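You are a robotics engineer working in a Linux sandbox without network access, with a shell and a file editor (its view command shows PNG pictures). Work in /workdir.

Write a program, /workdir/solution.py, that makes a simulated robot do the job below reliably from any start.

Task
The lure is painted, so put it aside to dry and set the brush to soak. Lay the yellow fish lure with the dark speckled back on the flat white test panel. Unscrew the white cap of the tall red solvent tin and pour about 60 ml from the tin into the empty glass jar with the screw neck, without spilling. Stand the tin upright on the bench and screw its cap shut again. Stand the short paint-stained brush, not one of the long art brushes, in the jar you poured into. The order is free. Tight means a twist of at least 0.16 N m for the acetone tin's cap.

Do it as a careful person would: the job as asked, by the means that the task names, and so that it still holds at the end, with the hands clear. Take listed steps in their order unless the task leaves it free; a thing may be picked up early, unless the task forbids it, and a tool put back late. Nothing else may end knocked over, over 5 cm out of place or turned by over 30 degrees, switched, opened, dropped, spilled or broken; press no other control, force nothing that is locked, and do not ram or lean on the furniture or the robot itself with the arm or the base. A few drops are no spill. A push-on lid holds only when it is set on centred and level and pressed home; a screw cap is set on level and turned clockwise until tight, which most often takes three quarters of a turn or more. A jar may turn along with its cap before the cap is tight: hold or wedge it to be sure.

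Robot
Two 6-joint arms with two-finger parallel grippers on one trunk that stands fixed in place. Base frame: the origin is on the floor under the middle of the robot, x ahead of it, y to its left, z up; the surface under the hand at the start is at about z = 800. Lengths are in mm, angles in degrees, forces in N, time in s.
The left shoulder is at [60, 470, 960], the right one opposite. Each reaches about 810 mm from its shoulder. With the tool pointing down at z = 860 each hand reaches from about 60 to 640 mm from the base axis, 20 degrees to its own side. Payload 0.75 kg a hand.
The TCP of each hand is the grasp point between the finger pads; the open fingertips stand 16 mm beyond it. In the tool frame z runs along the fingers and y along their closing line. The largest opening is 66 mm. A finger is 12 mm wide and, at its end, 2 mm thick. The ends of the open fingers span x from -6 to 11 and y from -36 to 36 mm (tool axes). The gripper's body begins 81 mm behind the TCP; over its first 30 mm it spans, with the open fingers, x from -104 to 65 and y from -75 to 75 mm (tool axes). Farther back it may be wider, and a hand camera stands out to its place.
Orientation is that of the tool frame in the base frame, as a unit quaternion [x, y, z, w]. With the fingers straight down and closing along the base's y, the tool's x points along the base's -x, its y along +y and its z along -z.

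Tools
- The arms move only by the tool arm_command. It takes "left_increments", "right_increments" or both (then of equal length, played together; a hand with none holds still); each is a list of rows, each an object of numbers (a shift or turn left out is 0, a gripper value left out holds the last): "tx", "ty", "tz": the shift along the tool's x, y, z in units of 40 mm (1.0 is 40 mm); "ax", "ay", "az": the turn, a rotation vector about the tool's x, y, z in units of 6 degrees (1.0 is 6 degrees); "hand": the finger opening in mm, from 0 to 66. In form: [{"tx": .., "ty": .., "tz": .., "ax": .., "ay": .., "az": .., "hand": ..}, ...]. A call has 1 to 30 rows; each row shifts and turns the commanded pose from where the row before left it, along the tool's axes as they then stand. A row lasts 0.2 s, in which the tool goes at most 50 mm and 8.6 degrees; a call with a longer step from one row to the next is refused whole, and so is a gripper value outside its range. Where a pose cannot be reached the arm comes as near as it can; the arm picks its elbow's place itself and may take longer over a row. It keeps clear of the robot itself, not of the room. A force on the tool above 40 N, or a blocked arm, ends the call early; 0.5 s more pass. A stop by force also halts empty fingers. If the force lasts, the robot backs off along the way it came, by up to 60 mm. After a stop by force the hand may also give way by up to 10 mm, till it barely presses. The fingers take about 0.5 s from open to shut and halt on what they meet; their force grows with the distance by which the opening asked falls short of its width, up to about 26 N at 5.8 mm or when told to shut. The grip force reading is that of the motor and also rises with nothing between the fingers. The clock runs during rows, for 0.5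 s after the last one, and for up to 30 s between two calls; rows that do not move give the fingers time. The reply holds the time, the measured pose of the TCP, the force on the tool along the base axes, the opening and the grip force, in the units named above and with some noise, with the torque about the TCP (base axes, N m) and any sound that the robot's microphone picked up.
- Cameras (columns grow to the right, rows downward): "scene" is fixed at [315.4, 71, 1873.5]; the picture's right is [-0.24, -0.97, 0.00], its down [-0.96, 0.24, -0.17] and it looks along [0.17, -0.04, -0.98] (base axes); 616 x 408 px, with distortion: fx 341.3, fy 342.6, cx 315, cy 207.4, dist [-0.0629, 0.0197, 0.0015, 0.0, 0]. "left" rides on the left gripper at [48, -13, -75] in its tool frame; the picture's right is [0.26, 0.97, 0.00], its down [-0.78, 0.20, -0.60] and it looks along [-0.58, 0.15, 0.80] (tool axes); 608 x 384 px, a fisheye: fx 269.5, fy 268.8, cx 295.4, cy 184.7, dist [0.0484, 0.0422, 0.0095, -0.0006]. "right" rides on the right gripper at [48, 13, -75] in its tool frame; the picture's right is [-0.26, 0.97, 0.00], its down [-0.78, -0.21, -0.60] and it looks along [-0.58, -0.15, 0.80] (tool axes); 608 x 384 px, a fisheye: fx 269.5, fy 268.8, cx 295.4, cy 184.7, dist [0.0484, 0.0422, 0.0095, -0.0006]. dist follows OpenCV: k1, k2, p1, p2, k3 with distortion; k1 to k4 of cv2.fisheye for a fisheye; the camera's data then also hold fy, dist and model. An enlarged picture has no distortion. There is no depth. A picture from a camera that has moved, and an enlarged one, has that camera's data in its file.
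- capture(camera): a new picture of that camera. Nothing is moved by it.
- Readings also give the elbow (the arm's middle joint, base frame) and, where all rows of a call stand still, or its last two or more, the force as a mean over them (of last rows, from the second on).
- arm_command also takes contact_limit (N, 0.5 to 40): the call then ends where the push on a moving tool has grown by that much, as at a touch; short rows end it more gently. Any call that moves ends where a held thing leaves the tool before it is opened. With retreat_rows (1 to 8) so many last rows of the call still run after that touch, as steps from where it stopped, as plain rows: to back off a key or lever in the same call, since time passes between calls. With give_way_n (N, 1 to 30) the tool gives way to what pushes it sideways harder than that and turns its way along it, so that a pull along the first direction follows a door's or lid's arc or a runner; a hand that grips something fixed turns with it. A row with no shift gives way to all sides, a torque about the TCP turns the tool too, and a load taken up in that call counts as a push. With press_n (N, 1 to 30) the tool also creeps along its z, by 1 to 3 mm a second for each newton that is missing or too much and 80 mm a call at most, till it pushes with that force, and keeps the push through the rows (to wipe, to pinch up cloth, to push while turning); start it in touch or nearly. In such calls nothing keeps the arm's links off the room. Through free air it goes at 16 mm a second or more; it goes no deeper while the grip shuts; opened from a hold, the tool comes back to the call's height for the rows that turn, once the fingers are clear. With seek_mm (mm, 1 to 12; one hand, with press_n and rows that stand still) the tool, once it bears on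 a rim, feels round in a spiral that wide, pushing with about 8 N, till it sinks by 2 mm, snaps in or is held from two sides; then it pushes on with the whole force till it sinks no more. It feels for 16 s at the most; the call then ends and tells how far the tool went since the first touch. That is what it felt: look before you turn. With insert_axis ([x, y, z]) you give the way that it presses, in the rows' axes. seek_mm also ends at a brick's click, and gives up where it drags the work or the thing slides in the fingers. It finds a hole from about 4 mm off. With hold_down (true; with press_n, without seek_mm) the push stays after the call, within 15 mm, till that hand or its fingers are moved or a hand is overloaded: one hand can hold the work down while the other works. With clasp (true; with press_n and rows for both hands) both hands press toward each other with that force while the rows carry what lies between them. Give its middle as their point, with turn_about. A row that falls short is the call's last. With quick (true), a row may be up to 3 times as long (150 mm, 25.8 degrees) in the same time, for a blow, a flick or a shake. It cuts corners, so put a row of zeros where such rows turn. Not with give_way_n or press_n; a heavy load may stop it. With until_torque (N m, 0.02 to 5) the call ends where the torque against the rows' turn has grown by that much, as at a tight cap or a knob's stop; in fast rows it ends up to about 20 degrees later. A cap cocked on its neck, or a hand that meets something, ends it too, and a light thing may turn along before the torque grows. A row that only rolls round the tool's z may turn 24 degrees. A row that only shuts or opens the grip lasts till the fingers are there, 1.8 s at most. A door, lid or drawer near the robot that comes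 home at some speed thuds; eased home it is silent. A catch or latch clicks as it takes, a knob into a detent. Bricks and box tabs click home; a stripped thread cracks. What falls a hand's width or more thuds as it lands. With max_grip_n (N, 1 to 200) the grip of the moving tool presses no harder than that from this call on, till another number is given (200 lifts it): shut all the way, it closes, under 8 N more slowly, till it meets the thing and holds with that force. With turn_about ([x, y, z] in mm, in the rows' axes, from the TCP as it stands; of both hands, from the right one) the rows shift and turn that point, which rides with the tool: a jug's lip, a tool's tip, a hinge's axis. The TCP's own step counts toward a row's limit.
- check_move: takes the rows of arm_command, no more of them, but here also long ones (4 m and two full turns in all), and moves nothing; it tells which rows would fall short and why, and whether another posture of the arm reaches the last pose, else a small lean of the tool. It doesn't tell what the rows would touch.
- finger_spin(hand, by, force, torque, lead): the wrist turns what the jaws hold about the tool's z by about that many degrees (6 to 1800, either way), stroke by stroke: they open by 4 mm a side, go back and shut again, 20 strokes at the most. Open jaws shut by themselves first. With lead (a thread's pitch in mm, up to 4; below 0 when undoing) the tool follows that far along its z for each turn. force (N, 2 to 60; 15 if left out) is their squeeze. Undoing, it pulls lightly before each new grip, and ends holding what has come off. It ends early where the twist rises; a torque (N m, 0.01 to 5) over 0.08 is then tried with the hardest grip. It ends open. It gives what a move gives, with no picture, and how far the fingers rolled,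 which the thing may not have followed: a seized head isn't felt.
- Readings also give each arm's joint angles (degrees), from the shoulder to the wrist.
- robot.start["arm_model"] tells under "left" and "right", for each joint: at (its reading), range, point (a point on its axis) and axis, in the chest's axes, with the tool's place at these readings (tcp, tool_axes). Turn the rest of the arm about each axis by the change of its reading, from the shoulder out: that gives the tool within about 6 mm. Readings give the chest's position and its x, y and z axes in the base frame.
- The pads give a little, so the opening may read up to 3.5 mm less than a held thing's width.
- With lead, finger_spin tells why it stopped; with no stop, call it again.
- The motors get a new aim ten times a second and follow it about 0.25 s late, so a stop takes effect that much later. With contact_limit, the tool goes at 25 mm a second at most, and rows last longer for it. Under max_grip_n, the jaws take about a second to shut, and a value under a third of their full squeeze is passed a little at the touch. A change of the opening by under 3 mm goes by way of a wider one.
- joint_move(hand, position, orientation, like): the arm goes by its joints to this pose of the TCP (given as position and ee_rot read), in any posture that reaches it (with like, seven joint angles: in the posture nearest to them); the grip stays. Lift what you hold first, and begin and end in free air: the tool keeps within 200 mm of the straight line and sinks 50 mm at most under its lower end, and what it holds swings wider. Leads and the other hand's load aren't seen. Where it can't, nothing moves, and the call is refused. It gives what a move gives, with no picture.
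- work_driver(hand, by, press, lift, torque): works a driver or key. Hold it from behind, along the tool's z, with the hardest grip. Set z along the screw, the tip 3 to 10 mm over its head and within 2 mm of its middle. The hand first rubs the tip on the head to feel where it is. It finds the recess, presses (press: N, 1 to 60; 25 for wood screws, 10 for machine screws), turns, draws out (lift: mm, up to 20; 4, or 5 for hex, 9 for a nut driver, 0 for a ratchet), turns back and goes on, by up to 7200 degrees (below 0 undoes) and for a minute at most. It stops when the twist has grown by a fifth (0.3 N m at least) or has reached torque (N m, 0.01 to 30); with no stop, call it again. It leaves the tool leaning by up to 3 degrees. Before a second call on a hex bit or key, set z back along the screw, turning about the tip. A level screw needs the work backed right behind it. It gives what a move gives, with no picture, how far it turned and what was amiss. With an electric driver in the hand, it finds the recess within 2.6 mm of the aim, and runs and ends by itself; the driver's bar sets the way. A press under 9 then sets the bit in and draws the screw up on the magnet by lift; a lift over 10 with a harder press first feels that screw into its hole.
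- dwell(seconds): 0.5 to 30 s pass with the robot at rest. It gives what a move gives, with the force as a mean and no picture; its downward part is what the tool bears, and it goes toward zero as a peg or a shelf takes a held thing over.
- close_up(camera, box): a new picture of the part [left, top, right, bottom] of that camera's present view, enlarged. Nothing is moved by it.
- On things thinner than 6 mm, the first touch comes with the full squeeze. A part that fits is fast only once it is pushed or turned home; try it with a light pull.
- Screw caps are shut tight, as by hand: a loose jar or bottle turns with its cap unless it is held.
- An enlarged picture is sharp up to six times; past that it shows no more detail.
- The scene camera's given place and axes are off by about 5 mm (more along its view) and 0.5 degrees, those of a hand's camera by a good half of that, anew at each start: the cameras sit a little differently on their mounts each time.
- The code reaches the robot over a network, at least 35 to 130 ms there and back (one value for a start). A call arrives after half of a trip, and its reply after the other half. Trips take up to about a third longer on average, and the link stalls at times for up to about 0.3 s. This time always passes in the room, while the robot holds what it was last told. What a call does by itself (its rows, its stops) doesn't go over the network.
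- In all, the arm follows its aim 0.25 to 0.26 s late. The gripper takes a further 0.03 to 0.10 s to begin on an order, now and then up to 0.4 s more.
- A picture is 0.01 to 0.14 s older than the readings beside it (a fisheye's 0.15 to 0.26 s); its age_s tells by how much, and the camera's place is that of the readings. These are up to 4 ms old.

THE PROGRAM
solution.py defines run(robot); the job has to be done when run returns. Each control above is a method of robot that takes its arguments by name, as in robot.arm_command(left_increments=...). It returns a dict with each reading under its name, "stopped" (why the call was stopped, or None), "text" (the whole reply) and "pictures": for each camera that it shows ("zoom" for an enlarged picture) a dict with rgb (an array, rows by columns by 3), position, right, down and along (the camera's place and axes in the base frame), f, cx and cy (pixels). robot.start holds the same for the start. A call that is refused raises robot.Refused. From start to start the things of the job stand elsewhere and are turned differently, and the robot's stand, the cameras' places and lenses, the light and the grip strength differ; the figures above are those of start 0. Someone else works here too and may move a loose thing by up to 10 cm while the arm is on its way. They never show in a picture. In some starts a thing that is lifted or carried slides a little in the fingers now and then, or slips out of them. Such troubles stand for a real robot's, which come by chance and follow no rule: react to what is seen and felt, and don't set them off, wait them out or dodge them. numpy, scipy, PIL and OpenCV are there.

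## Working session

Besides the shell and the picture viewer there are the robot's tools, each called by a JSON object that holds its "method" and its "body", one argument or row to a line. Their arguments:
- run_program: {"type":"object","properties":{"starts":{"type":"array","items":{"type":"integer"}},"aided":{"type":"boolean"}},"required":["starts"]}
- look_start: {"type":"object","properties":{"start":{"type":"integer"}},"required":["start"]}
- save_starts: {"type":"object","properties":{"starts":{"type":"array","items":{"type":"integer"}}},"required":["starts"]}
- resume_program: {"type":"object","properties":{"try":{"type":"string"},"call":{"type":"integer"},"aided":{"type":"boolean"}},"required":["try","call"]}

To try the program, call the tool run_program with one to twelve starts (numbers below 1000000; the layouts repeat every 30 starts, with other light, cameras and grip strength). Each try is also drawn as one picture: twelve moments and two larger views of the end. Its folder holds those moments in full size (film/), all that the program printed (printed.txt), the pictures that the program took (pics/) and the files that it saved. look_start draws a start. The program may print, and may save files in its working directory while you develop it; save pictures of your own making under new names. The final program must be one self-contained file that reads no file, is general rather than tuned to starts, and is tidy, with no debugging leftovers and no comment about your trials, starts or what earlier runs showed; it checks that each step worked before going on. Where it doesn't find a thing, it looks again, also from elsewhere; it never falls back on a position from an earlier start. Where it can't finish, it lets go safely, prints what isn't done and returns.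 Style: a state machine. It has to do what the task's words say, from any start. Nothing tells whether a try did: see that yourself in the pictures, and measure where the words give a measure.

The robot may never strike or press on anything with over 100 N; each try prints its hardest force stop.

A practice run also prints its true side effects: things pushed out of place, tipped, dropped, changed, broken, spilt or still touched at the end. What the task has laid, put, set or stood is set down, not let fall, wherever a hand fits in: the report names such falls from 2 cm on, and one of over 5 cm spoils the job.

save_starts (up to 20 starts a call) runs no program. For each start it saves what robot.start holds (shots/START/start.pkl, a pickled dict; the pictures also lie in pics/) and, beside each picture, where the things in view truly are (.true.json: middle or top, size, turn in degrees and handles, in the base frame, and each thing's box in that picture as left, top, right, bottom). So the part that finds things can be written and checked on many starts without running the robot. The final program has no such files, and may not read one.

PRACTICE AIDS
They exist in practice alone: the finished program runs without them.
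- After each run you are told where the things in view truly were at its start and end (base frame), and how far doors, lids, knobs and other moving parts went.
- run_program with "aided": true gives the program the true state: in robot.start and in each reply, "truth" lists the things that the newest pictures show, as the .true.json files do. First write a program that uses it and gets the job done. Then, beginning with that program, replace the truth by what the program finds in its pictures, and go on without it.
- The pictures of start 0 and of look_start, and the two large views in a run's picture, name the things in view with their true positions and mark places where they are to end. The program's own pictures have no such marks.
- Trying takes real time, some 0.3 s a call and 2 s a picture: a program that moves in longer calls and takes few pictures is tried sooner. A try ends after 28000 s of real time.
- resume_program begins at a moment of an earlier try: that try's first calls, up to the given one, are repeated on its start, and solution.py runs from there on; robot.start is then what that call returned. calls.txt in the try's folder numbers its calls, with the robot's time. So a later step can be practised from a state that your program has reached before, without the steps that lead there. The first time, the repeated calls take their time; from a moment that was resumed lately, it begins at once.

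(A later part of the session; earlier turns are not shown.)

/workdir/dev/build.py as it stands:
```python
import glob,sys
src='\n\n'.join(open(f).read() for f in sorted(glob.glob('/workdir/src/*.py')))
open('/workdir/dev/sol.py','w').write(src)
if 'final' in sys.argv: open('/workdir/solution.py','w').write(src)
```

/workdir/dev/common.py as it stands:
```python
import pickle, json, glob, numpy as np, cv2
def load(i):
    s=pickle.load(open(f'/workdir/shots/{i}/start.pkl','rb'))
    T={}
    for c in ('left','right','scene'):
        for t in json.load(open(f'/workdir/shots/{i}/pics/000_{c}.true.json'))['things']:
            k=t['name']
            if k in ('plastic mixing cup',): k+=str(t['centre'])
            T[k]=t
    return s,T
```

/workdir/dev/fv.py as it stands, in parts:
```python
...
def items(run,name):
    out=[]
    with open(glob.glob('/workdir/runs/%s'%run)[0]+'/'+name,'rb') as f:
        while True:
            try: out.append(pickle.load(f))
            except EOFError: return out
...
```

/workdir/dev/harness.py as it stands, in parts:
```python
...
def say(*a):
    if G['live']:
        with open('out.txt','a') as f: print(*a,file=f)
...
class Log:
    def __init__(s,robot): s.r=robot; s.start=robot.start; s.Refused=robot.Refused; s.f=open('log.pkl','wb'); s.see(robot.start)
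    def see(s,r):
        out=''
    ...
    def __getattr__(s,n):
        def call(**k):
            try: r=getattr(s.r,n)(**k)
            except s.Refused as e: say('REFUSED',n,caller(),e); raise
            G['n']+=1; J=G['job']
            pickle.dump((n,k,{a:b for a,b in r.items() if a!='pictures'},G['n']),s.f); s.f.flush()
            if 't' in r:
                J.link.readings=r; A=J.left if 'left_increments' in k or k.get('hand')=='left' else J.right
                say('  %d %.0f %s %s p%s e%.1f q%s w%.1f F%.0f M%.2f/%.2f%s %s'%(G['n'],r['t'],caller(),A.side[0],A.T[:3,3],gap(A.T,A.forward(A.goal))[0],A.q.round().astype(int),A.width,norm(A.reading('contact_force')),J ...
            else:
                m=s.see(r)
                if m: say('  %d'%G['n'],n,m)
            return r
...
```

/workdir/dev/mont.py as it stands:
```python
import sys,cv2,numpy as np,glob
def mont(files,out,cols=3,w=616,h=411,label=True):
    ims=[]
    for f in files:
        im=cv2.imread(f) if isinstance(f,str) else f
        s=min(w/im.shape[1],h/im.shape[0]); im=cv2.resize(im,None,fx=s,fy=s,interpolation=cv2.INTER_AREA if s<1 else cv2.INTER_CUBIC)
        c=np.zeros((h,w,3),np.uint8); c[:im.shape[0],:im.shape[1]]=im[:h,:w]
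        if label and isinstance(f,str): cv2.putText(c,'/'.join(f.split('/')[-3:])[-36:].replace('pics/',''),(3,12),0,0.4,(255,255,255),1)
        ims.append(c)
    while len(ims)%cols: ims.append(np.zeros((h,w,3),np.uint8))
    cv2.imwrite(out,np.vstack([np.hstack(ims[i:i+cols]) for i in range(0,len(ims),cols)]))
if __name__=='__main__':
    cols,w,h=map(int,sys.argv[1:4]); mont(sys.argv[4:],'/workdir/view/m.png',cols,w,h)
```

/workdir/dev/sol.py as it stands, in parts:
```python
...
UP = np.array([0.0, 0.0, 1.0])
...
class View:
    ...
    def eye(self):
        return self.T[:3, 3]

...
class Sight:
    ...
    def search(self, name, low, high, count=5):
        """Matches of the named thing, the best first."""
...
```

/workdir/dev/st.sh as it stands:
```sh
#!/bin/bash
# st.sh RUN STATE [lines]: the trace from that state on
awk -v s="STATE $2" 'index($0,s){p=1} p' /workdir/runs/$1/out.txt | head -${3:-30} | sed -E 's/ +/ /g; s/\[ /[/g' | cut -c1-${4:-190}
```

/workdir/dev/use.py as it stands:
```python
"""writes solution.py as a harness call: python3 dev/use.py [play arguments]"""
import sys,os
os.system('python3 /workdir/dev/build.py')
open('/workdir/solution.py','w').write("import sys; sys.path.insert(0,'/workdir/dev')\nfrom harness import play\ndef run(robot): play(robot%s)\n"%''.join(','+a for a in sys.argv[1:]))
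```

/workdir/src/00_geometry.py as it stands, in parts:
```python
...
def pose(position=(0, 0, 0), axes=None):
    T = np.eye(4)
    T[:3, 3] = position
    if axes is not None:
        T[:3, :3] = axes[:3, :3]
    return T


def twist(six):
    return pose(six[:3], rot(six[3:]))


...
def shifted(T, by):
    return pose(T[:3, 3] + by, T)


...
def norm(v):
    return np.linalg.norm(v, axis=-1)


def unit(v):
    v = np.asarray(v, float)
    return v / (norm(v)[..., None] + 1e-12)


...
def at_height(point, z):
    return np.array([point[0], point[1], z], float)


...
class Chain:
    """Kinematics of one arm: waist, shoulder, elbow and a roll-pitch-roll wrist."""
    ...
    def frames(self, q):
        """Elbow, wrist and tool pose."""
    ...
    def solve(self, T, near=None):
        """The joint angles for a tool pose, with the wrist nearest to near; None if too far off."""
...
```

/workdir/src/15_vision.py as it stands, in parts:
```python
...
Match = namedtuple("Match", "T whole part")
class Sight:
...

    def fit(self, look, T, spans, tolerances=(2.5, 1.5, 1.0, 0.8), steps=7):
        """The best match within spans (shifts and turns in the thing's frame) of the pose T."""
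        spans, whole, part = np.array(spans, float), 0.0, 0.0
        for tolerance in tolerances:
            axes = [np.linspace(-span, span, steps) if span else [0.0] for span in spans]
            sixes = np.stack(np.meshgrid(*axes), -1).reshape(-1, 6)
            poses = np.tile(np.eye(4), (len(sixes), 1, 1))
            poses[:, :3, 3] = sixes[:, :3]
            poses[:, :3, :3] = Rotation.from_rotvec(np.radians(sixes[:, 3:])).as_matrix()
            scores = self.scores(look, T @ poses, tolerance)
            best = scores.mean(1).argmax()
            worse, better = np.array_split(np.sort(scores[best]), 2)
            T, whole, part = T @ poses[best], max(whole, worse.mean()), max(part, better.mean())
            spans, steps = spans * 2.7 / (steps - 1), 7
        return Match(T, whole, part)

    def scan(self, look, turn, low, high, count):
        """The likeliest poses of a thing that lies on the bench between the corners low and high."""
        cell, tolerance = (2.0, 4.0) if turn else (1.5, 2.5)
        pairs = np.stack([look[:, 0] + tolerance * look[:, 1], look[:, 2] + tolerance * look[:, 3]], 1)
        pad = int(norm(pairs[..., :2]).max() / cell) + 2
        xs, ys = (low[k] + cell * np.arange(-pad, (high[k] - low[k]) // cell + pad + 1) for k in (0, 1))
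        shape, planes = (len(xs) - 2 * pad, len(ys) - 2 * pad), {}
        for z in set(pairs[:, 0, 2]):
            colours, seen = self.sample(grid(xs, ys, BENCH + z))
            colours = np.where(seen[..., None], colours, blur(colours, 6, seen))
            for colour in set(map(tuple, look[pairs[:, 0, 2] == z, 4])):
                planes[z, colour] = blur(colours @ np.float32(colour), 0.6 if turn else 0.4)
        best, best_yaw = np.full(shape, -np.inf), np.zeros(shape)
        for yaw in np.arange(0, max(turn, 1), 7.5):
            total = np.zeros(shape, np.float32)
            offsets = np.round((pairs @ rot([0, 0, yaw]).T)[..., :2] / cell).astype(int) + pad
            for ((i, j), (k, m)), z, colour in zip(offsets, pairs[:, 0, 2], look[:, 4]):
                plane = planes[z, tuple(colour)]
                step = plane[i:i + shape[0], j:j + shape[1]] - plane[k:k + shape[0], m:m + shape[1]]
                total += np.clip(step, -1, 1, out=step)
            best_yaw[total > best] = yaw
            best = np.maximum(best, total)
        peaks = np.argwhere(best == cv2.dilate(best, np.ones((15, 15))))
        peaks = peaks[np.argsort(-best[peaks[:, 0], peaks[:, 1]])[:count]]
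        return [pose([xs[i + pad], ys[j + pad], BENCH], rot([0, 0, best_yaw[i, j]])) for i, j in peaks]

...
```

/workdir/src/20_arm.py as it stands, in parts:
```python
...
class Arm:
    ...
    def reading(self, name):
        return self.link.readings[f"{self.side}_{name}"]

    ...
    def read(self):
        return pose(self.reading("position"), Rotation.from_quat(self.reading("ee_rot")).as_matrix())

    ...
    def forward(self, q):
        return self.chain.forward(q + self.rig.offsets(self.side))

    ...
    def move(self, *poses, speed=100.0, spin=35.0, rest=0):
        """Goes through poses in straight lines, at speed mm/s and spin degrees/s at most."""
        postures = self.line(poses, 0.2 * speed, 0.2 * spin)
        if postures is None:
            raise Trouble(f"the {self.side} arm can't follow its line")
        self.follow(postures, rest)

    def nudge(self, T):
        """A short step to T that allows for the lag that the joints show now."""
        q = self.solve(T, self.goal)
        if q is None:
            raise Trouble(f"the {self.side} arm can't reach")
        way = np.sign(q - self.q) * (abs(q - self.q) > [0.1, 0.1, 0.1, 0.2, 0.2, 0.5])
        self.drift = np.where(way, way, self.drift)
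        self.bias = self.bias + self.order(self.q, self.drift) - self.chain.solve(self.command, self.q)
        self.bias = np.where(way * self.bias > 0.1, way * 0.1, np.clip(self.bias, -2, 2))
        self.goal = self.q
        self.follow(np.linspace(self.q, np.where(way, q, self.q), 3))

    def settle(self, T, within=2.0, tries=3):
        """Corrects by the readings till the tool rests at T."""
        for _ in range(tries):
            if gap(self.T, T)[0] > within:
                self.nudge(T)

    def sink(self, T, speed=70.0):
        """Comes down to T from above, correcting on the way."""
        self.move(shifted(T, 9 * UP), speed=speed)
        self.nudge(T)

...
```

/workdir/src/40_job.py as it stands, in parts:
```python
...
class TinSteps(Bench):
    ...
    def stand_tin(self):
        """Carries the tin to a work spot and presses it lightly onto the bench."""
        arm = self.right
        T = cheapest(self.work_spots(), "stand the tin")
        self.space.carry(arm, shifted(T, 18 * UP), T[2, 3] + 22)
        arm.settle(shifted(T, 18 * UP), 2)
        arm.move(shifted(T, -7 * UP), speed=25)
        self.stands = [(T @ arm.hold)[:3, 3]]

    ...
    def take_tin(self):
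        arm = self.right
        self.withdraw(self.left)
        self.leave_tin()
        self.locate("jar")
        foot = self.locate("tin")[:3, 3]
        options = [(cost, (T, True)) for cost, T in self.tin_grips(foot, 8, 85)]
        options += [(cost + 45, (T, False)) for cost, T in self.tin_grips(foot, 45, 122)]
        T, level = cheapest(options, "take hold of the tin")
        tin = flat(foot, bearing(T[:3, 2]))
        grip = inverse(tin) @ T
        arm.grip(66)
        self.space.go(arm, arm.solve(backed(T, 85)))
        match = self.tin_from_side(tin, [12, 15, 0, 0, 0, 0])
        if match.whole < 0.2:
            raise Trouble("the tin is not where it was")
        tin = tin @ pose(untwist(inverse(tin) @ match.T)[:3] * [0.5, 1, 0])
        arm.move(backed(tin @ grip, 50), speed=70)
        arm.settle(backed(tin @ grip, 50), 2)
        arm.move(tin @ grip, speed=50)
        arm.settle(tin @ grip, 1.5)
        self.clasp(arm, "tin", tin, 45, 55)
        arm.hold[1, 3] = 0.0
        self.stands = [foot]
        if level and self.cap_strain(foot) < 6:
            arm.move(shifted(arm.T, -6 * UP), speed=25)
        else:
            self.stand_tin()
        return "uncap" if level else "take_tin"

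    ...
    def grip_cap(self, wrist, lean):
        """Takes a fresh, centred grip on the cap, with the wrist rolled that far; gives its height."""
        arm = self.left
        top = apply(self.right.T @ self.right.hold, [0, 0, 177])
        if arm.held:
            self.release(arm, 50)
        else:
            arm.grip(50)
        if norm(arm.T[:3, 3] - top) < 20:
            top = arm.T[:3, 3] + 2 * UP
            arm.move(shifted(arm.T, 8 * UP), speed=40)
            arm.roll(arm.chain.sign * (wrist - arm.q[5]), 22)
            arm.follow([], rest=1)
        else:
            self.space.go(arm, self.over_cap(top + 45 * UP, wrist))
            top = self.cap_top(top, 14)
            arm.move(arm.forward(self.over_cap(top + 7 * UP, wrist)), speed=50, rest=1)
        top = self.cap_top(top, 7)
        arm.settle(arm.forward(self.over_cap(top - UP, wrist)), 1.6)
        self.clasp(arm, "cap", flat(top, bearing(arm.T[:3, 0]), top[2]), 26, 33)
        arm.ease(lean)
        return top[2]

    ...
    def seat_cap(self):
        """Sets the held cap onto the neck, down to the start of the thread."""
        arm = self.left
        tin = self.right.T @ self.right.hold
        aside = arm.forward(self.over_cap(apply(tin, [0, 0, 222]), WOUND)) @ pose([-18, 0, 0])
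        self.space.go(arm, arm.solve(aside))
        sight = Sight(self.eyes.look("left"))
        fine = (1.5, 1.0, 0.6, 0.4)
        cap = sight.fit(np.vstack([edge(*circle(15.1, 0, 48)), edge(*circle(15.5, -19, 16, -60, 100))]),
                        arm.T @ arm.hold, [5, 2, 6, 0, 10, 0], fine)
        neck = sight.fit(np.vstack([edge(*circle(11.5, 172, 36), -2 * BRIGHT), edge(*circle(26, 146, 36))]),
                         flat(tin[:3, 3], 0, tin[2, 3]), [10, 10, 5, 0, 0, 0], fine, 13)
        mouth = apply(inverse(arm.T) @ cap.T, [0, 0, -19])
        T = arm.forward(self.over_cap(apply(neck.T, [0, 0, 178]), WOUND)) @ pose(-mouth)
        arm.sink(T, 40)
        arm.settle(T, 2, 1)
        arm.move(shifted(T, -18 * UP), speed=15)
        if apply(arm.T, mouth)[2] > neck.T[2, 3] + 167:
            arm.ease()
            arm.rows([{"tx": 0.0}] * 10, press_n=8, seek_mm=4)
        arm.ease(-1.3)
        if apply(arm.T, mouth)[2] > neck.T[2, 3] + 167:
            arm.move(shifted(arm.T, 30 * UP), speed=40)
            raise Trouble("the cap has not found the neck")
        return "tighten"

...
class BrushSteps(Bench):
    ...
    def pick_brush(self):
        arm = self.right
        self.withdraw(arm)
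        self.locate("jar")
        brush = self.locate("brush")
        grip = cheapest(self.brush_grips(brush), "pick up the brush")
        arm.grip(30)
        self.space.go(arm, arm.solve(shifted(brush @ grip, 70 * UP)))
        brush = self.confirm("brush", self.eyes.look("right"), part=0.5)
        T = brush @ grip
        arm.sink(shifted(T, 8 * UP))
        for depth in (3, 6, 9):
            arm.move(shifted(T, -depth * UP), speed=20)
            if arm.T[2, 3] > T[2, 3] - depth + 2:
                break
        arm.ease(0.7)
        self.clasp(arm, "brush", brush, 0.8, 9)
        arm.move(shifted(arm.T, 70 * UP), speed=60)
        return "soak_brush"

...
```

```bash
cd /workdir && dev/st.sh 019_start5 seat_cap 100 200 | grep -v -E 'search|look|grip l|park' | cut -c1-175 | head -62; python3 - <<'EOF'
import sys; sys.path.insert(0,'dev')
from fv import *
for n,k,r,i in items('019_start5','log.pkl'):
    if 't' in r and 188<i<200: print(i,r['right_contact_force'],r['right_moment'],r['stopped'] and r['stopped'][25:200])
EOF
```

```text
STATE seat_cap call 145 t 269.3 cpu 25
 146 275 seat_cap/go l p[298.9 78. 1024.4] e1.9 q[59 20 69 0 90 165] w29.5 F22 M-0.07/-0.04 tin[301,58,886,87,1]e[-2,-5,0] cap[301,77,1015,30,0]e[2,0,-1] 
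 fit seat_cap 0.79 0.98 [300.3 76.2 1024.8] d [0.6 0.5 -1. -0. -9.9 -0. ]
 fit seat_cap 0.65 0.98 [301.9 58.7 798.9] d [-0.9 -4.8 -1.6 0. 0. 0. ]
 148 277 sink/move l p[300.8 63.1 1004.9] e0.9 q[59 23 68 0 88 166] w29.5 F21 M-0.02/-0.03 cap[302,62,996,30,0]e[1,0,-1] 
 149 278 sink/nudge l p[300.9 62.7 995.5] e1.2 q[59 24 70 0 87 166] w29.5 F8 M-0.01/-0.06 cap[302,62,986,30,0]e[1,0,-1] 
 150 280 seat_cap/move l p[300.9 61.8 990.1] e12.8 q[59 23 72 0 84 166] w29.5 F26 M0.04/-0.15 cap[302,61,981,29,2]e[0,1,-1] 
 151 281 seat_cap/ease l p[301. 61.7 990.3] e0.2 q[59 23 72 0 84 165] w29.5 F12 M-0.01/0.03 tin[302,58,886,87,1]e[-1,-5,0] cap[302,61,981,29,3]e[0,1,-1] 
 152 286 seat_cap l p[301.6 58.9 979.6] e11.0 q[59 22 76 0 79 165] w29.5 F11 M-0.01/-0.13 tin[302,57,886,87,0]e[-2,-6,0] cap[303,57,971,29,0]e[1,0,0] row 10 (left hand): it sa
 153 286 seat_cap/ease/jump l p[301.4 59. 979.6] e0.5 q[59 22 76 0 79 165] w29.5 F10 M-0.03/-0.08 tin[302,58,886,87,0]e[-2,-5,0] cap[303,58,971,29,0]e[1,1,0] 
STATE tighten call 153 t 286.5 cpu 25
 154 293 tighten/roll l p[300.1 58.8 976.8] e2.0 q[59 22 76 1 79 -12] w29.2 F7 M0.03/-0.04 cap[301,58,969,-151,1]e[1,-1,1] 
 155 299 tighten/roll l p[300.6 58.7 974.2] e2.3 q[59 22 76 0 78 -166] w29.3 F8 M0.07/-0.09 cap[302,58,967,54,0]e[0,1,1] 
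 156 300 release/ease l p[300.6 58.6 974.1] e0.6 q[59 22 76 0 78 -166] w29.3 F12 M-0.03/-0.04 cap[302,57,967,53,0]e[0,0,1] 
 158 302 grip_cap/move l p[300.8 58.4 981.2] e0.8 q[59 22 75 1 79 -166] w50.3 F10 M0.01/0.09 
 159 306 tighten/grip_cap/roll l p[300.9 56.9 985.1] e3.4 q[59 22 75 1 79 165] w50.3 F12 M-0.01/0.02 tin[302,57,886,87,0]e[-2,-6,0] 
 160 307 tighten/grip_cap l p[301. 57. 985.2] e3.5 q[59 22 75 1 79 165] w50.3 F12 M-0.02/0.01 
 fit tighten/grip_cap/cap_top 0.78 0.96 [302. 57.2 977.3] d [1.2 -1.1 1.3 0. 0. 0. ]
 162 308 settle/nudge l p[301.7 58.5 974.1] e2.5 q[60 25 72 0 84 166] w50.3 F22 M-0.03/0.02 
 163 309 settle/nudge l p[301. 56. 976.1] e1.1 q[60 26 70 0 85 167] w50.3 F22 M-0.03/0.04 
 164 311 settle/nudge l p[300.9 56.7 975. ] e1.9 q[60 25 71 0 84 166] w50.3 F24 M0.03/0.04 cap[303,57,967,54,0] 
 166 313 grip_cap/ease l p[301.3 56.9 975. ] e0.3 q[60 25 72 0 84 166] w29.3 F20 M-0.08/0.11 
 167 318 tighten/roll l p[301.3 57. 973.8] e2.1 q[60 25 72 0 83 49] w29.3 F13 M0.01/-0.13 tin[302,57,886,86,0]e[-3,-6,0] cap[303,57,966,-62,0]e[2,1,-1] row 21 (left hand): the
 168 319 grip_cap/release/ease/jump l p[301.3 57. 973.9] e0.4 q[60 25 72 0 83 49] w29.3 F16 M0.02/-0.07 
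 170 321 grip_cap/move l p[301.4 56.8 984. ] e2.2 q[60 24 70 0 85 49] w50.3 F10 M0.06/-0.02 tin[303,57,886,86,0]e[-2,-6,0] 
 171 322 tighten/grip_cap/roll l p[301.6 56.4 984.8] e3.0 q[60 24 70 0 85 49] w50.3 F8 M0.03/-0.06 
 172 323 tighten/grip_cap l p[301.6 56.3 985.3] e3.5 q[60 24 70 0 85 49] w50.3 F8 M0.04/-0.05 
 fit tighten/grip_cap/cap_top 0.81 0.99 [301.8 57.5 976. ] d [0.2 1. 0.2 0. 0. 0. ]
 174 325 settle/nudge l p[302. 58.5 976.4] e1.9 q[60 25 72 0 84 49] w50.3 F8 M-0.05/-0.04 
 175 326 settle/nudge l p[301.7 58.7 970.5] e4.7 q[60 25 72 0 84 49] w50.3 F20 M0.02/-0.08 
 176 327 settle/nudge l p[302.3 57.7 977.4] e2.4 q[60 25 71 0 84 49] w50.3 F9 M0.04/-0.05 
 178 329 grip_cap/ease l p[302.6 57.6 977.9] e0.2 q[60 25 71 0 84 49] w29.5 F10 M0.00/-0.08 cap[303,58,966,-62,0]e[1,0,0] 
 179 330 tighten/roll l p[302.6 57.7 977.7] e0.5 q[59 25 71 0 84 48] w29.5 F11 M0.09/-0.13 tin[302,57,886,86,0]e[-3,-6,0] cap[303,58,966,-63,1]e[1,0,0] row 3 (left hand): the 
 180 331 tighten/release/ease/jump l p[302.5 57.9 977.8] e0.3 q[59 25 71 0 84 48] w29.5 F8 M0.09/-0.22 
 182 334 tighten/move l p[302.4 57.8 1029.8] e2.1 q[59 24 62 0 93 49] w50.5 F23 M-0.05/0.00 
 184 340 leave_tin/release/ease/jump r p[304.1 61.8 884.8] e0.7 q[66 37 111 -2 -51 -2] w46.9 F5 M-0.02/-0.04 tin[302,57,886,86,0]e[-2,-6,0] cap[303,58,966,-63,0] 
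 185 341 leave_tin/release/grip r p[303.7 62.1 885. ] e1.1 q[66 37 111 -2 -51 -2] w65.9 F4 M0.00/-0.03 cap[302,57,965,-63,0] 
 186 342 tighten/leave_tin/grip r p[303.9 62.3 885.4] e1.5 q[66 37 111 -2 -51 -2] w65.9 F5 M0.02/-0.05 
 187 344 leave_tin/move r p[270.6 -11. 882.9] e2.5 q[66 30 129 -1 -63 -2] w65.9 F17 M-0.01/0.08 
STATE pick_brush call 188 t 348.9 cpu 26
 191 351 pick_brush/grip r p[229.9 -559.3 1111.8] e1.9 q[-27 -31 108 -1 101 -3] w29.9 F7 M0.01/0.02 
 192 354 pick_brush/go r p[244.4 -345.3 888.1] e1.8 q[30 -21 147 5 45 -35] w29.9 F8 M-0.03/-0.01 
 fit pick_brush/confirm 0.86 0.96 [264.1 -310. 800. ] d [-1.2 2.4 0. 0. 0. 0.2]
 194 356 sink/move r p[242.4 -346.2 836.3] e2.7 q[30 -11 152 8 30 -39] w29.9 F8 M-0.02/0.09 
 195 357 sink/nudge r p[242.6 -346. 823.2] e1.5 q[31 -8 153 9 26 -40] w29.9 F10 M-0.02/0.05 
 196 358 pick_brush/move r p[241.8 -346.5 817. ] e3.4 q[31 -7 154 10 23 -41] w29.4 F9 M0.00/-0.17 row 3 (right hand): the force on the tool passed its limit at 48 N (the readi
TROUBLE pick_brush the right arm was stopped in row 3 (right hand): the force on the tool passed its limit at 48 N (the readings are from after the stop); the commanded pose i
STATE pick_brush call 196 t 358.5 cpu 27
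 197 360 pick_brush/withdraw/grip r p[241.4 -346.1 817.1] e0.8 q[31 -7 154 10 24 -41] w45.2 F4 M0.01/-0.08 
 198 361 withdraw/move r p[242.2 -345.3 888.1] e1.5 q[31 -22 148 5 44 -35] w45.4 F12 M-0.01/-0.06 
 204 367 pick_brush/grip r p[229.3 -561. 1111.4] e1.9 q[-28 -31 108 -2 101 -35] w30.4 F7 M0.00/-0.01 
 205 370 pick_brush/go r p[245. -348.6 887.1] e2.2 q[29 -21 147 5 44 -37] w30.4 F9 M-0.03/0.05 
 fit pick_brush/confirm 0.83 0.96 [264.1 -309.8 800. ] d [-0.8 2.4 0. 0. 0. 0.5]
 207 372 sink/move r p[241.5 -346. 834.9] e1.4 q[30 -11 152 9 29 -40] w30.4 F8 M-0.01/0.07 
 208 373 sink/nudge r p[241.7 -346.5 822.2] e2.6 q[30 -8 153 9 26 -40] w30.4 F9 M-0.03/0.13 
 209 374 pick_brush/move r p[241.7 -345.5 816.8] e3.3 q[31 -7 153 10 24 -40] w29.9 F8 M-0.01/-0.09 row 3 (right hand): the force on the tool passed its limit at 41 N (the read
TROUBLE pick_brush the right arm was stopped in row 3 (right hand): the force on the tool passed its limit at 41 N (the readings are from after the stop); the commanded pose i
STATE pick_brush call 209 t 374.3 cpu 28
 210 376 pick_brush/withdraw/grip r p[241.1 -344.9 817.1] e0.9 q[31 -7 153 10 24 -40] w45.5 F5 M-0.01/-0.11 
 211 377 withdraw/move r p[243.2 -343.2 889.7] e3.7 q[31 -22 147 5 45 -34] w45.8 F13 M-0.01/-0.05 
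 217 384 pick_brush/grip r p[229. -560.5 1112. ] e2.3 q[-27 -31 108 -2 101 -34] w29.9 F7 M0.02/0.03 
 218 386 pick_brush/go r p[240.2 -343.1 888. ] e5.4 q[32 -21 147 5 44 -34] w29.9 F9 M0.02/0.16 
191 [4.3, -0.5, -6.0] [-0.12, -0.3, 0.02] None
192 [0.1, -0.9, 8.0] [-0.14, 0.38, -0.01] None
194 [1.7, -0.5, 7.8] [-0.17, 0.32, 0.09] None
195 [2.5, -0.4, 10.0] [-0.19, 0.37, 0.05] None
196 [-4.5, -2.7, 7.1] [-0.1, -0.39, -0.17] and): the force on the tool passed its limit at 48 N (the readings are from after the stop); the commanded pose is now the measured one
197 [-3.6, -0.3, 1.1] [0.02, -0.09, -0.08] None
198 [2.6, 0.0, -11.3] [0.18, -0.26, -0.06] None
199 [3.0, 0.4, -7.9] [-0.14, -0.38, 0.0] None
```

```bash
cd /workdir && cat > dev/fric5.py <<'EOF'
from fv import *
import common,re
np.set_printoptions(precision=2,suppress=True,linewidth=200)
s,_=common.load(17)
def gather(run,side):
    ch=Chain(s['arm_model'][side],np.array(s['chest position'])); C=None; out=[]
    names={int(m[1]):m[2] for m in re.finditer(r'^  (\d+) \d+ (\S+)',open('/workdir/runs/%s/out.txt'%run).read(),re.M)}
    q0=None
    for n,k,r,i in items(run,'log.pkl'):
        if 't' not in r: continue
        q=np.delete(np.array(r[side+'_joint angles']),2); qp,q0=q0,q
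        if r['stopped'] or 'press_n' in k: C=None; continue
        if n=='joint_move' and k['hand']==side: C=pose(k['position'],Rotation.from_quat(k['orientation']).as_matrix())
        elif side+'_increments' in k and C is not None:
            cs=[ch.solve(C,q)]
            for row in k[side+'_increments']: C=C@twist(np.array([row.get(a,0) for a in('tx','ty','tz','ax','ay','az')])*[40,40,40,6,6,6]); cs.append(ch.solve(C,q))
            d=np.zeros(6)
            for a,b in zip(cs,cs[1:]): d=np.clip(d+(b-a)/0.4,-1,1)
            w=r[side+'_grip_width']; nm=names.get(i,'')
            if not re.search('go$|sink|carry|tip/move|settle',nm) or len(cs)>30: continue
            e,wr,T=ch.frames(q); o=unit(at_height(wr-ch.shoulder,0)); rr=(np.array([e,wr,T[:3,3]])-ch.shoulder)@o
            out.append(dict(i=i,nm=nm,q=q,lag=q-cs[-1],d=np.where((abs(d)>0.99)&((q-qp)*d>0.25),d,0),r=rr,load=side=='right' and 44<w<52,small=abs(q-qp)<1.5,rest=set(k[side+'_increments'][-1])=={'tx'}))
    return out
if __name__=='__main__':
  for run in sys.argv[1:]:
    for side in('left','right'):
        D=gather(run,side); o=''
        for j in (1,2):
            for d in (1,-1):
                res=[]
                for x in D:
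                    if x['d'][j]==d:
                        re_,rw,rt=x['r']; L=2*x['load']; sh=0.0035*rw+0.002*rt+0.0006*L*rt
                        m=(0.585*sh-0.12)-d*(0.415*sh+0.1) if j==1 else 0.35+0.0003*L*(rt-re_)-d*0.55
                        res.append(x['lag'][j]-m)
                o+=' | q%d%+d n%2d %5.2f+-%.2f'%(j+1,d,len(res),np.mean(res),np.std(res))
        print(run,side[0],o)
EOF
cd dev; python3 fric5.py 017_start3 017_start5 019_start5 017_start8 017_start12; cd ..; python3 dev/fv.py 019_start5 147 017_start8 136 017_start12 133
```

```text
017_start3 l  | q2+1 n 7 -0.01+-0.22 | q2-1 n 6  0.23+-0.28 | q3+1 n 8  0.11+-0.17 | q3-1 n 7 -0.15+-0.32
017_start3 r  | q2+1 n12  0.04+-0.19 | q2-1 n 6 -0.31+-0.26 | q3+1 n 9  0.15+-0.23 | q3-1 n 9 -0.44+-0.27
017_start5 l  | q2+1 n 8  0.30+-0.18 | q2-1 n 7 -0.32+-0.22 | q3+1 n 9  0.05+-0.39 | q3-1 n 7 -0.37+-0.31
017_start5 r  | q2+1 n11 -0.22+-0.37 | q2-1 n 4 -0.14+-0.13 | q3+1 n 7  0.17+-0.31 | q3-1 n 6 -0.21+-0.15
019_start5 l  | q2+1 n15  0.16+-0.20 | q2-1 n 9  4.88+-14.44 | q3+1 n14  0.01+-0.51 | q3-1 n 9  0.04+-0.33
019_start5 r  | q2+1 n20 -0.20+-0.29 | q2-1 n 6 -0.16+-0.16 | q3+1 n18  0.10+-0.25 | q3-1 n 6 -0.16+-0.21
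017_start8 l  | q2+1 n 8  0.23+-0.21 | q2-1 n 8  0.01+-0.16 | q3+1 n 9  0.09+-0.18 | q3-1 n 8 -0.46+-0.27
017_start8 r  | q2+1 n 8  0.02+-0.07 | q2-1 n 6 -0.12+-0.35 | q3+1 n 6 -0.10+-0.36 | q3-1 n 5 -0.31+-0.20
017_start12 l  | q2+1 n 8 -0.05+-0.30 | q2-1 n 8 -0.16+-0.17 | q3+1 n10  0.14+-0.17 | q3-1 n 8 -0.26+-0.54
017_start12 r  | q2+1 n 7  0.23+-0.24 | q2-1 n 5 -0.03+-0.22 | q3+1 n 4  0.00+-0.36 | q3-1 n 6 -0.51+-0.40
```

View /workdir/view/m.png

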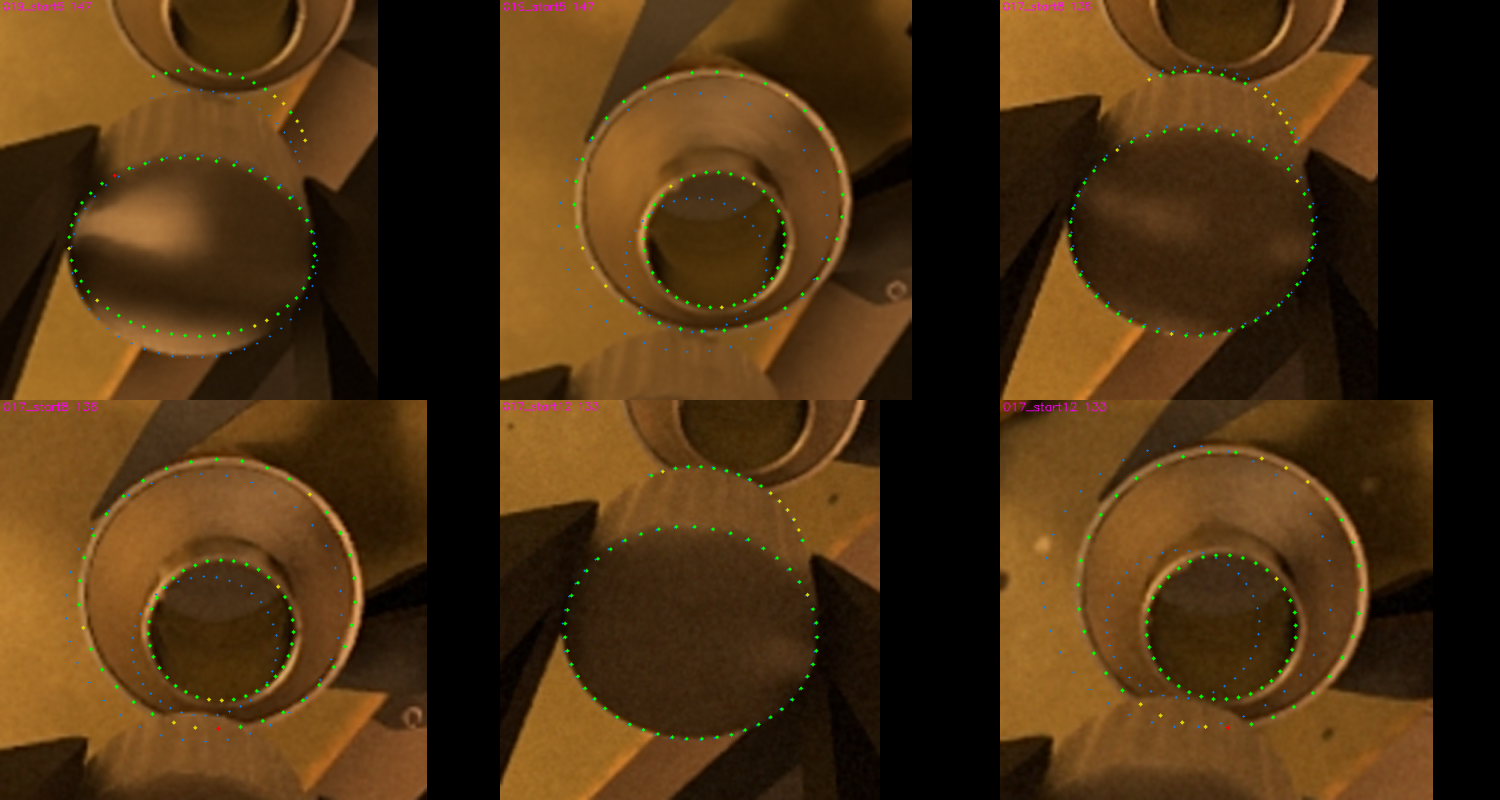

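```bash
cd /workdir && ls runs | tail -3 && grep -n "def touch\|def nudge\|def ease\|def sink\|friction = \|sag = " src/20_arm.py && cat solution.py
```

```text
017_start8
018_start3
019_start5
77:        sag = np.array([0, 0.585 * shoulder - 0.12, 0.35 + forearm, 0, 0.0012 * (r_tool - r_wrist), 0])
78:        friction = np.array([0.22, 0.415 * shoulder + 0.1, 0.55, 0.25, 0.3, 0.28])
166:    def nudge(self, T):
184:    def sink(self, T, speed=70.0):
189:    def ease(self, lean=0.0):
import sys; sys.path.insert(0,'/workdir/dev')
from harness import play
def run(robot): play(robot)
```

```bash
cd /workdir && cat > dev/ed.py <<'EOF'
class Ed:
    def __init__(s,f): s.f='/workdir/'+f; s.s=open(s.f).read()
    def __enter__(s): return s
    def __exit__(s,t,*a):
        if t is None: open(s.f,'w').write(s.s)
    def rep(s,a,b):
        assert s.s.count(a)==1,(s.s.count(a),a); s.s=s.s.replace(a,b)
    def span(s,a,b,new):
        i=s.s.index(a); j=s.s.index(b,i) if b else len(s.s); s.s=s.s[:i]+new+s.s[j:]
EOF
cd dev && python3 - <<'EOF'
from ed import Ed
with Ed('src/20_arm.py') as e:
    e.rep("0.585 * shoulder - 0.12, 0.35 + forearm","0.585 * shoulder - 0.14, 0.25 + forearm")
    e.rep("0.415 * shoulder + 0.1, 0.55,","0.415 * shoulder + 0.02, 0.38,")
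    e.rep("way * self.bias > 0.1, way * 0.1","way * self.bias > 0.15, way * 0.15")
    e.rep("    def ease(",'''    def touch(self, step, depth):
        """Goes down in steps, by depth at most, till the tool stays behind or meets a force."""
        begin, height, force = self.forward(self.goal), self.T[2, 3], self.reading("contact_force")[2]
        for down in np.arange(step, depth, step):
            try:
                self.move(shifted(begin, -down * UP))
            except Trouble:
                return
            behind = self.T[2, 3] - height + down
            if behind > 4 or (behind > 0.7 and self.reading("contact_force")[2] > force + 10):
                return

    def ease(''')
with Ed('src/15_vision.py') as e:
    e.span("    def fit(","    def scan(",'''    def fit(self, look, T, spans, tolerances=(2.5, 1.5, 1.0, 0.8), steps=7, trust=0.0):
        """The best match within spans (shifts and turns in the thing's frame) of the pose T.

        A match at the end of a span has to beat one at T by the score trust.
        """
        spans, six, whole, part = np.array(spans, float), np.zeros(6), 0.0, 0.0
        weights = trust / (spans + 1e-6) ** 2
        for tolerance in tolerances:
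            axes = [np.linspace(-span, span, steps) if span else [0.0] for span in spans]
            sixes = six + np.stack(np.meshgrid(*axes), -1).reshape(-1, 6)
            poses = np.tile(np.eye(4), (len(sixes), 1, 1))
            poses[:, :3, 3] = sixes[:, :3]
            poses[:, :3, :3] = Rotation.from_rotvec(np.radians(sixes[:, 3:])).as_matrix()
            scores = self.scores(look, T @ poses, tolerance)
            best = (scores.mean(1) - sixes ** 2 @ weights).argmax()
            worse, better = np.array_split(np.sort(scores[best]), 2)
            six, whole, part = sixes[best], max(whole, worse.mean()), max(part, better.mean())
            spans, steps = spans * 2.7 / (steps - 1), 7
        return Match(T @ twist(six), whole, part)

''')
with Ed('src/40_job.py') as e:
    e.rep("[5, 2, 6, 0, 10, 0], fine)","[5, 2, 6, 0, 10, 0], fine, trust=0.12)")
    e.rep("@ pose([-18, 0, 0])","@ pose([-24, 0, 0])")
    e.rep("[10, 10, 5, 0, 0, 0], fine, 13)","[14, 14, 6, 0, 0, 0], fine, 17, trust=0.03)")
    e.rep("wrist)), 1.6)","wrist)), 2, 5)")
    e.span("        arm.sink(shifted(T, 8 * UP))\n        for depth","        arm.ease(0.7)","""        arm.sink(shifted(T, 4 * UP))
        arm.touch(0.9, 13)
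""")
    e.rep("""        arm.settle(shifted(T, 18 * UP), 2)
        arm.move(shifted(T, -7 * UP), speed=25)
""","""        arm.nudge(shifted(T, 8 * UP))
        arm.touch(3, 22)
""")
    e.rep("arm.move(shifted(arm.T, -6 * UP), speed=25)","arm.touch(3, 7)")
with Ed('dev/harness.py') as e:
    e.rep("F%.0f M%.2f/%.2f%s %s'","F%.0f/%.0f M%.2f/%.2f%s %s'")
    e.rep("norm(A.reading('contact_force')),","norm(A.reading('contact_force')),A.reading('contact_force')[2],")
EOF
cat > sm.py <<'EOF'
"""sm.py NNN [starts]: a short summary of each try of a batch"""
import sys,glob,re,numpy as np
for d in sorted(glob.glob('/workdir/runs/%s_start*'%sys.argv[1]),key=lambda s:int(s.split('start')[-1])):
    k=d.split('start')[-1]
    if sys.argv[2:] and k not in sys.argv[2:]: continue
    s=open(d+'/out.txt').read(); T={}; ev=[]; E={}
    for l in s.split('\n'):
        for m in re.finditer(r' (lure|panel|tin|cap|jar|brush)\[([-\d,]+)\](e\[([-\d,]+)\])?',l):
            n=m[1]; v=np.array(m[2].split(','),int)
            if n in T and not m[3] and n!='cap' and np.linalg.norm(v[:3]-T[n][:3])>(12 if n!='jar' else 1.5): ev.append('%s MOVED %s %s'%(l.split()[0],n,(v-T[n]).tolist()))
            if m[3]:
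                e=np.array(m[4].split(','),int)
                if n in E and np.linalg.norm(e-E[n])>6: ev.append('%s SLID %s %s t%d'%(l.split()[0],n,(e-E[n]).tolist(),v[4]))
                E[n]=e
            else: E.pop(n,None)
            T[n]=v
        if l.startswith(('TROUBLE','CRASH','REFUSED')): ev.append(l[:105])
        if 'force on the tool' in l and not l.startswith('TROUBLE'): ev.append('%s FORCE %s %s'%(l.split()[0],l.split()[2],re.search(r'at (\d+) N',l)[1]))
    g=[(round(float(a)),round(float(b))) for a,b in re.findall(r'GAUGE \[([-\d.]+), [-\d.]+\] tilt ([\d.]+)',s) if float(a)>0]
    end=re.search(r'END (.*)',s)
    print(k,'done',len(re.findall("'",end[1]))//2 if end else 'running','ml',' '.join('%d@%d'%x for x in g[-7:]),'| lure',(T['lure'][:3]-T['panel'][:3]).tolist(),'cap',(T['cap'][:3]-T['tin'][:3]).tolist(),'tilt',T['tin'][4],'brush',(T['brush'][:3]-T['jar'][:3]).tolist(),T['brush'][4])
    for x in ev[:14]: print('    ',x)
EOF
cd .. && python3 dev/use.py && python3 dev/sm.py 017
```

```text
Traceback (most recent call last):
  File "/workdir/dev/sm.py", line 21, in <module>
    print(k,'done',len(re.findall("'",end[1]))//2 if end else 'running','ml',' '.join('%d@%d'%x for x in g[-7:]),'| lure',(T['lure'][:3]-T['panel'][:3]).tolist(),'cap',(T['cap'][:3]-T['tin'][:3]).tolist(),'tilt',T['tin'][4],'brush',(T['brush'][:3]-T['jar'][:3]).tolist(),T['brush'][4])
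                                                                                                                                         ~^^^^^^^^^
KeyError: 'panel'
```

{"method": "run_program", "body": {
  "starts": [5],
  "aided": true
}}

```text
start 5: the program ran to its end; ended at 362 s after 193 calls; force stops 0; side effects: none; picture: runs/020_start5/film.png
truly, at the start (base frame, mm): yellow zander lure middle [362.0, 143.0, 810.0], turned -151.0 degrees; white test panel middle [624.0, 169.0, 803.0], turned -17.0 degrees; acetone tin middle [428.0, -72.0, 886.0], turned 71.0 degrees; waste paint jar middle [501.0, -291.0, 850.0], turned -34.0 degrees; painting bench top top [695.0, 250.0, 800.0], turned -90.0 degrees; stained paint brush middle [267.0, -311.0, 803.0], turned 58.0 degrees; acetone tin's cap middle [428.0, -72.0, 965.0], turned 71.0 degrees; china pot of red paint middle [540.0, -90.0, 815.0], turned -90.0 degrees; plastic mixing cup middle [535.0, 15.0, 821.0], turned -90.0 degrees; plastic mixing cup middle [580.0, 70.0, 821.0], turned -90.0 degrees; plastic mixing cup middle [600.0, -10.0, 821.0], turned -90.0 degrees; clean stirring stick middle [625.0, -130.0, 801.0], turned -94.0 degrees
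truly, at the end (base frame, mm): yellow zander lure middle [633.0, 168.0, 814.0], turned -17.0 degrees; white test panel middle [624.0, 169.0, 803.0], turned -17.0 degrees; acetone tin middle [299.0, 56.0, 886.0], turned 86.0 degrees; waste paint jar middle [501.0, -291.0, 850.0], turned -34.0 degrees; painting bench top top [695.0, 250.0, 800.0], turned -90.0 degrees; stained paint brush middle [514.0, -288.0, 861.0], turned -173.0 degrees
```

```bash
cd /workdir/dev && python3 - <<'EOF'
from ed import Ed
with Ed('dev/harness.py') as e:
    e.rep("s.see(robot.start)\n","say('0',s.see(robot.start))\n")
EOF
cd .. && python3 dev/use.py; dev/st.sh 020_start5 pick_brush 30 150 | grep -E 'touch|sink|ease|clasp'; grep touch runs/020_start5/out.txt | grep stand_tin | sed -E 's/ +/ /g' | cut -c1-150
```

```text
 175 332 sink/move r p[242.9 -345.1 832.4] e3.0 q[31 -10 152 8 29 -39] w29.8 F9/9 M0.01/0.06 
 176 334 sink/nudge r p[243.4 -346. 819.8] e0.9 q[30 -7 153 9 25 -41] w29.8 F9/9 M0.02/0.08 
 177 334 touch/move r p[243.3 -346.2 818.8] e1.0 q[30 -7 153 10 24 -41] w29.8 F10/9 M-0.02/0.06 
 178 335 touch/move r p[243.2 -346.3 818.6] e0.4 q[30 -7 153 10 24 -41] w29.8 F9/9 M0.05/0.09 
 179 336 touch/move r p[242.9 -346.4 817.1] e0.9 q[30 -7 153 10 24 -41] w29.8 F11/11 M0.07/0.00 
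 180 337 touch/move r p[243. -346.5 817. ] e0.5 q[30 -6 153 10 24 -42] w29.8 F19/19 M0.03/0.03 
 181 338 touch/move r p[243.1 -346.5 816.9] e0.9 q[30 -6 153 10 24 -42] w29.8 F27/27 M0.01/0.01 
 182 339 pick_brush/ease r p[242.9 -346.5 817. ] e0.4 q[30 -7 153 10 24 -42] w29.8 F11/-9 M0.00/0.01 
 183 340 pick_brush/clasp/grip r p[242.4 -346.2 817.4] e1.1 q[30 -7 153 10 24 -42] w2.8 F6/-2 M0.03/-0.04 brush[266,-310,803,59,0] 
```

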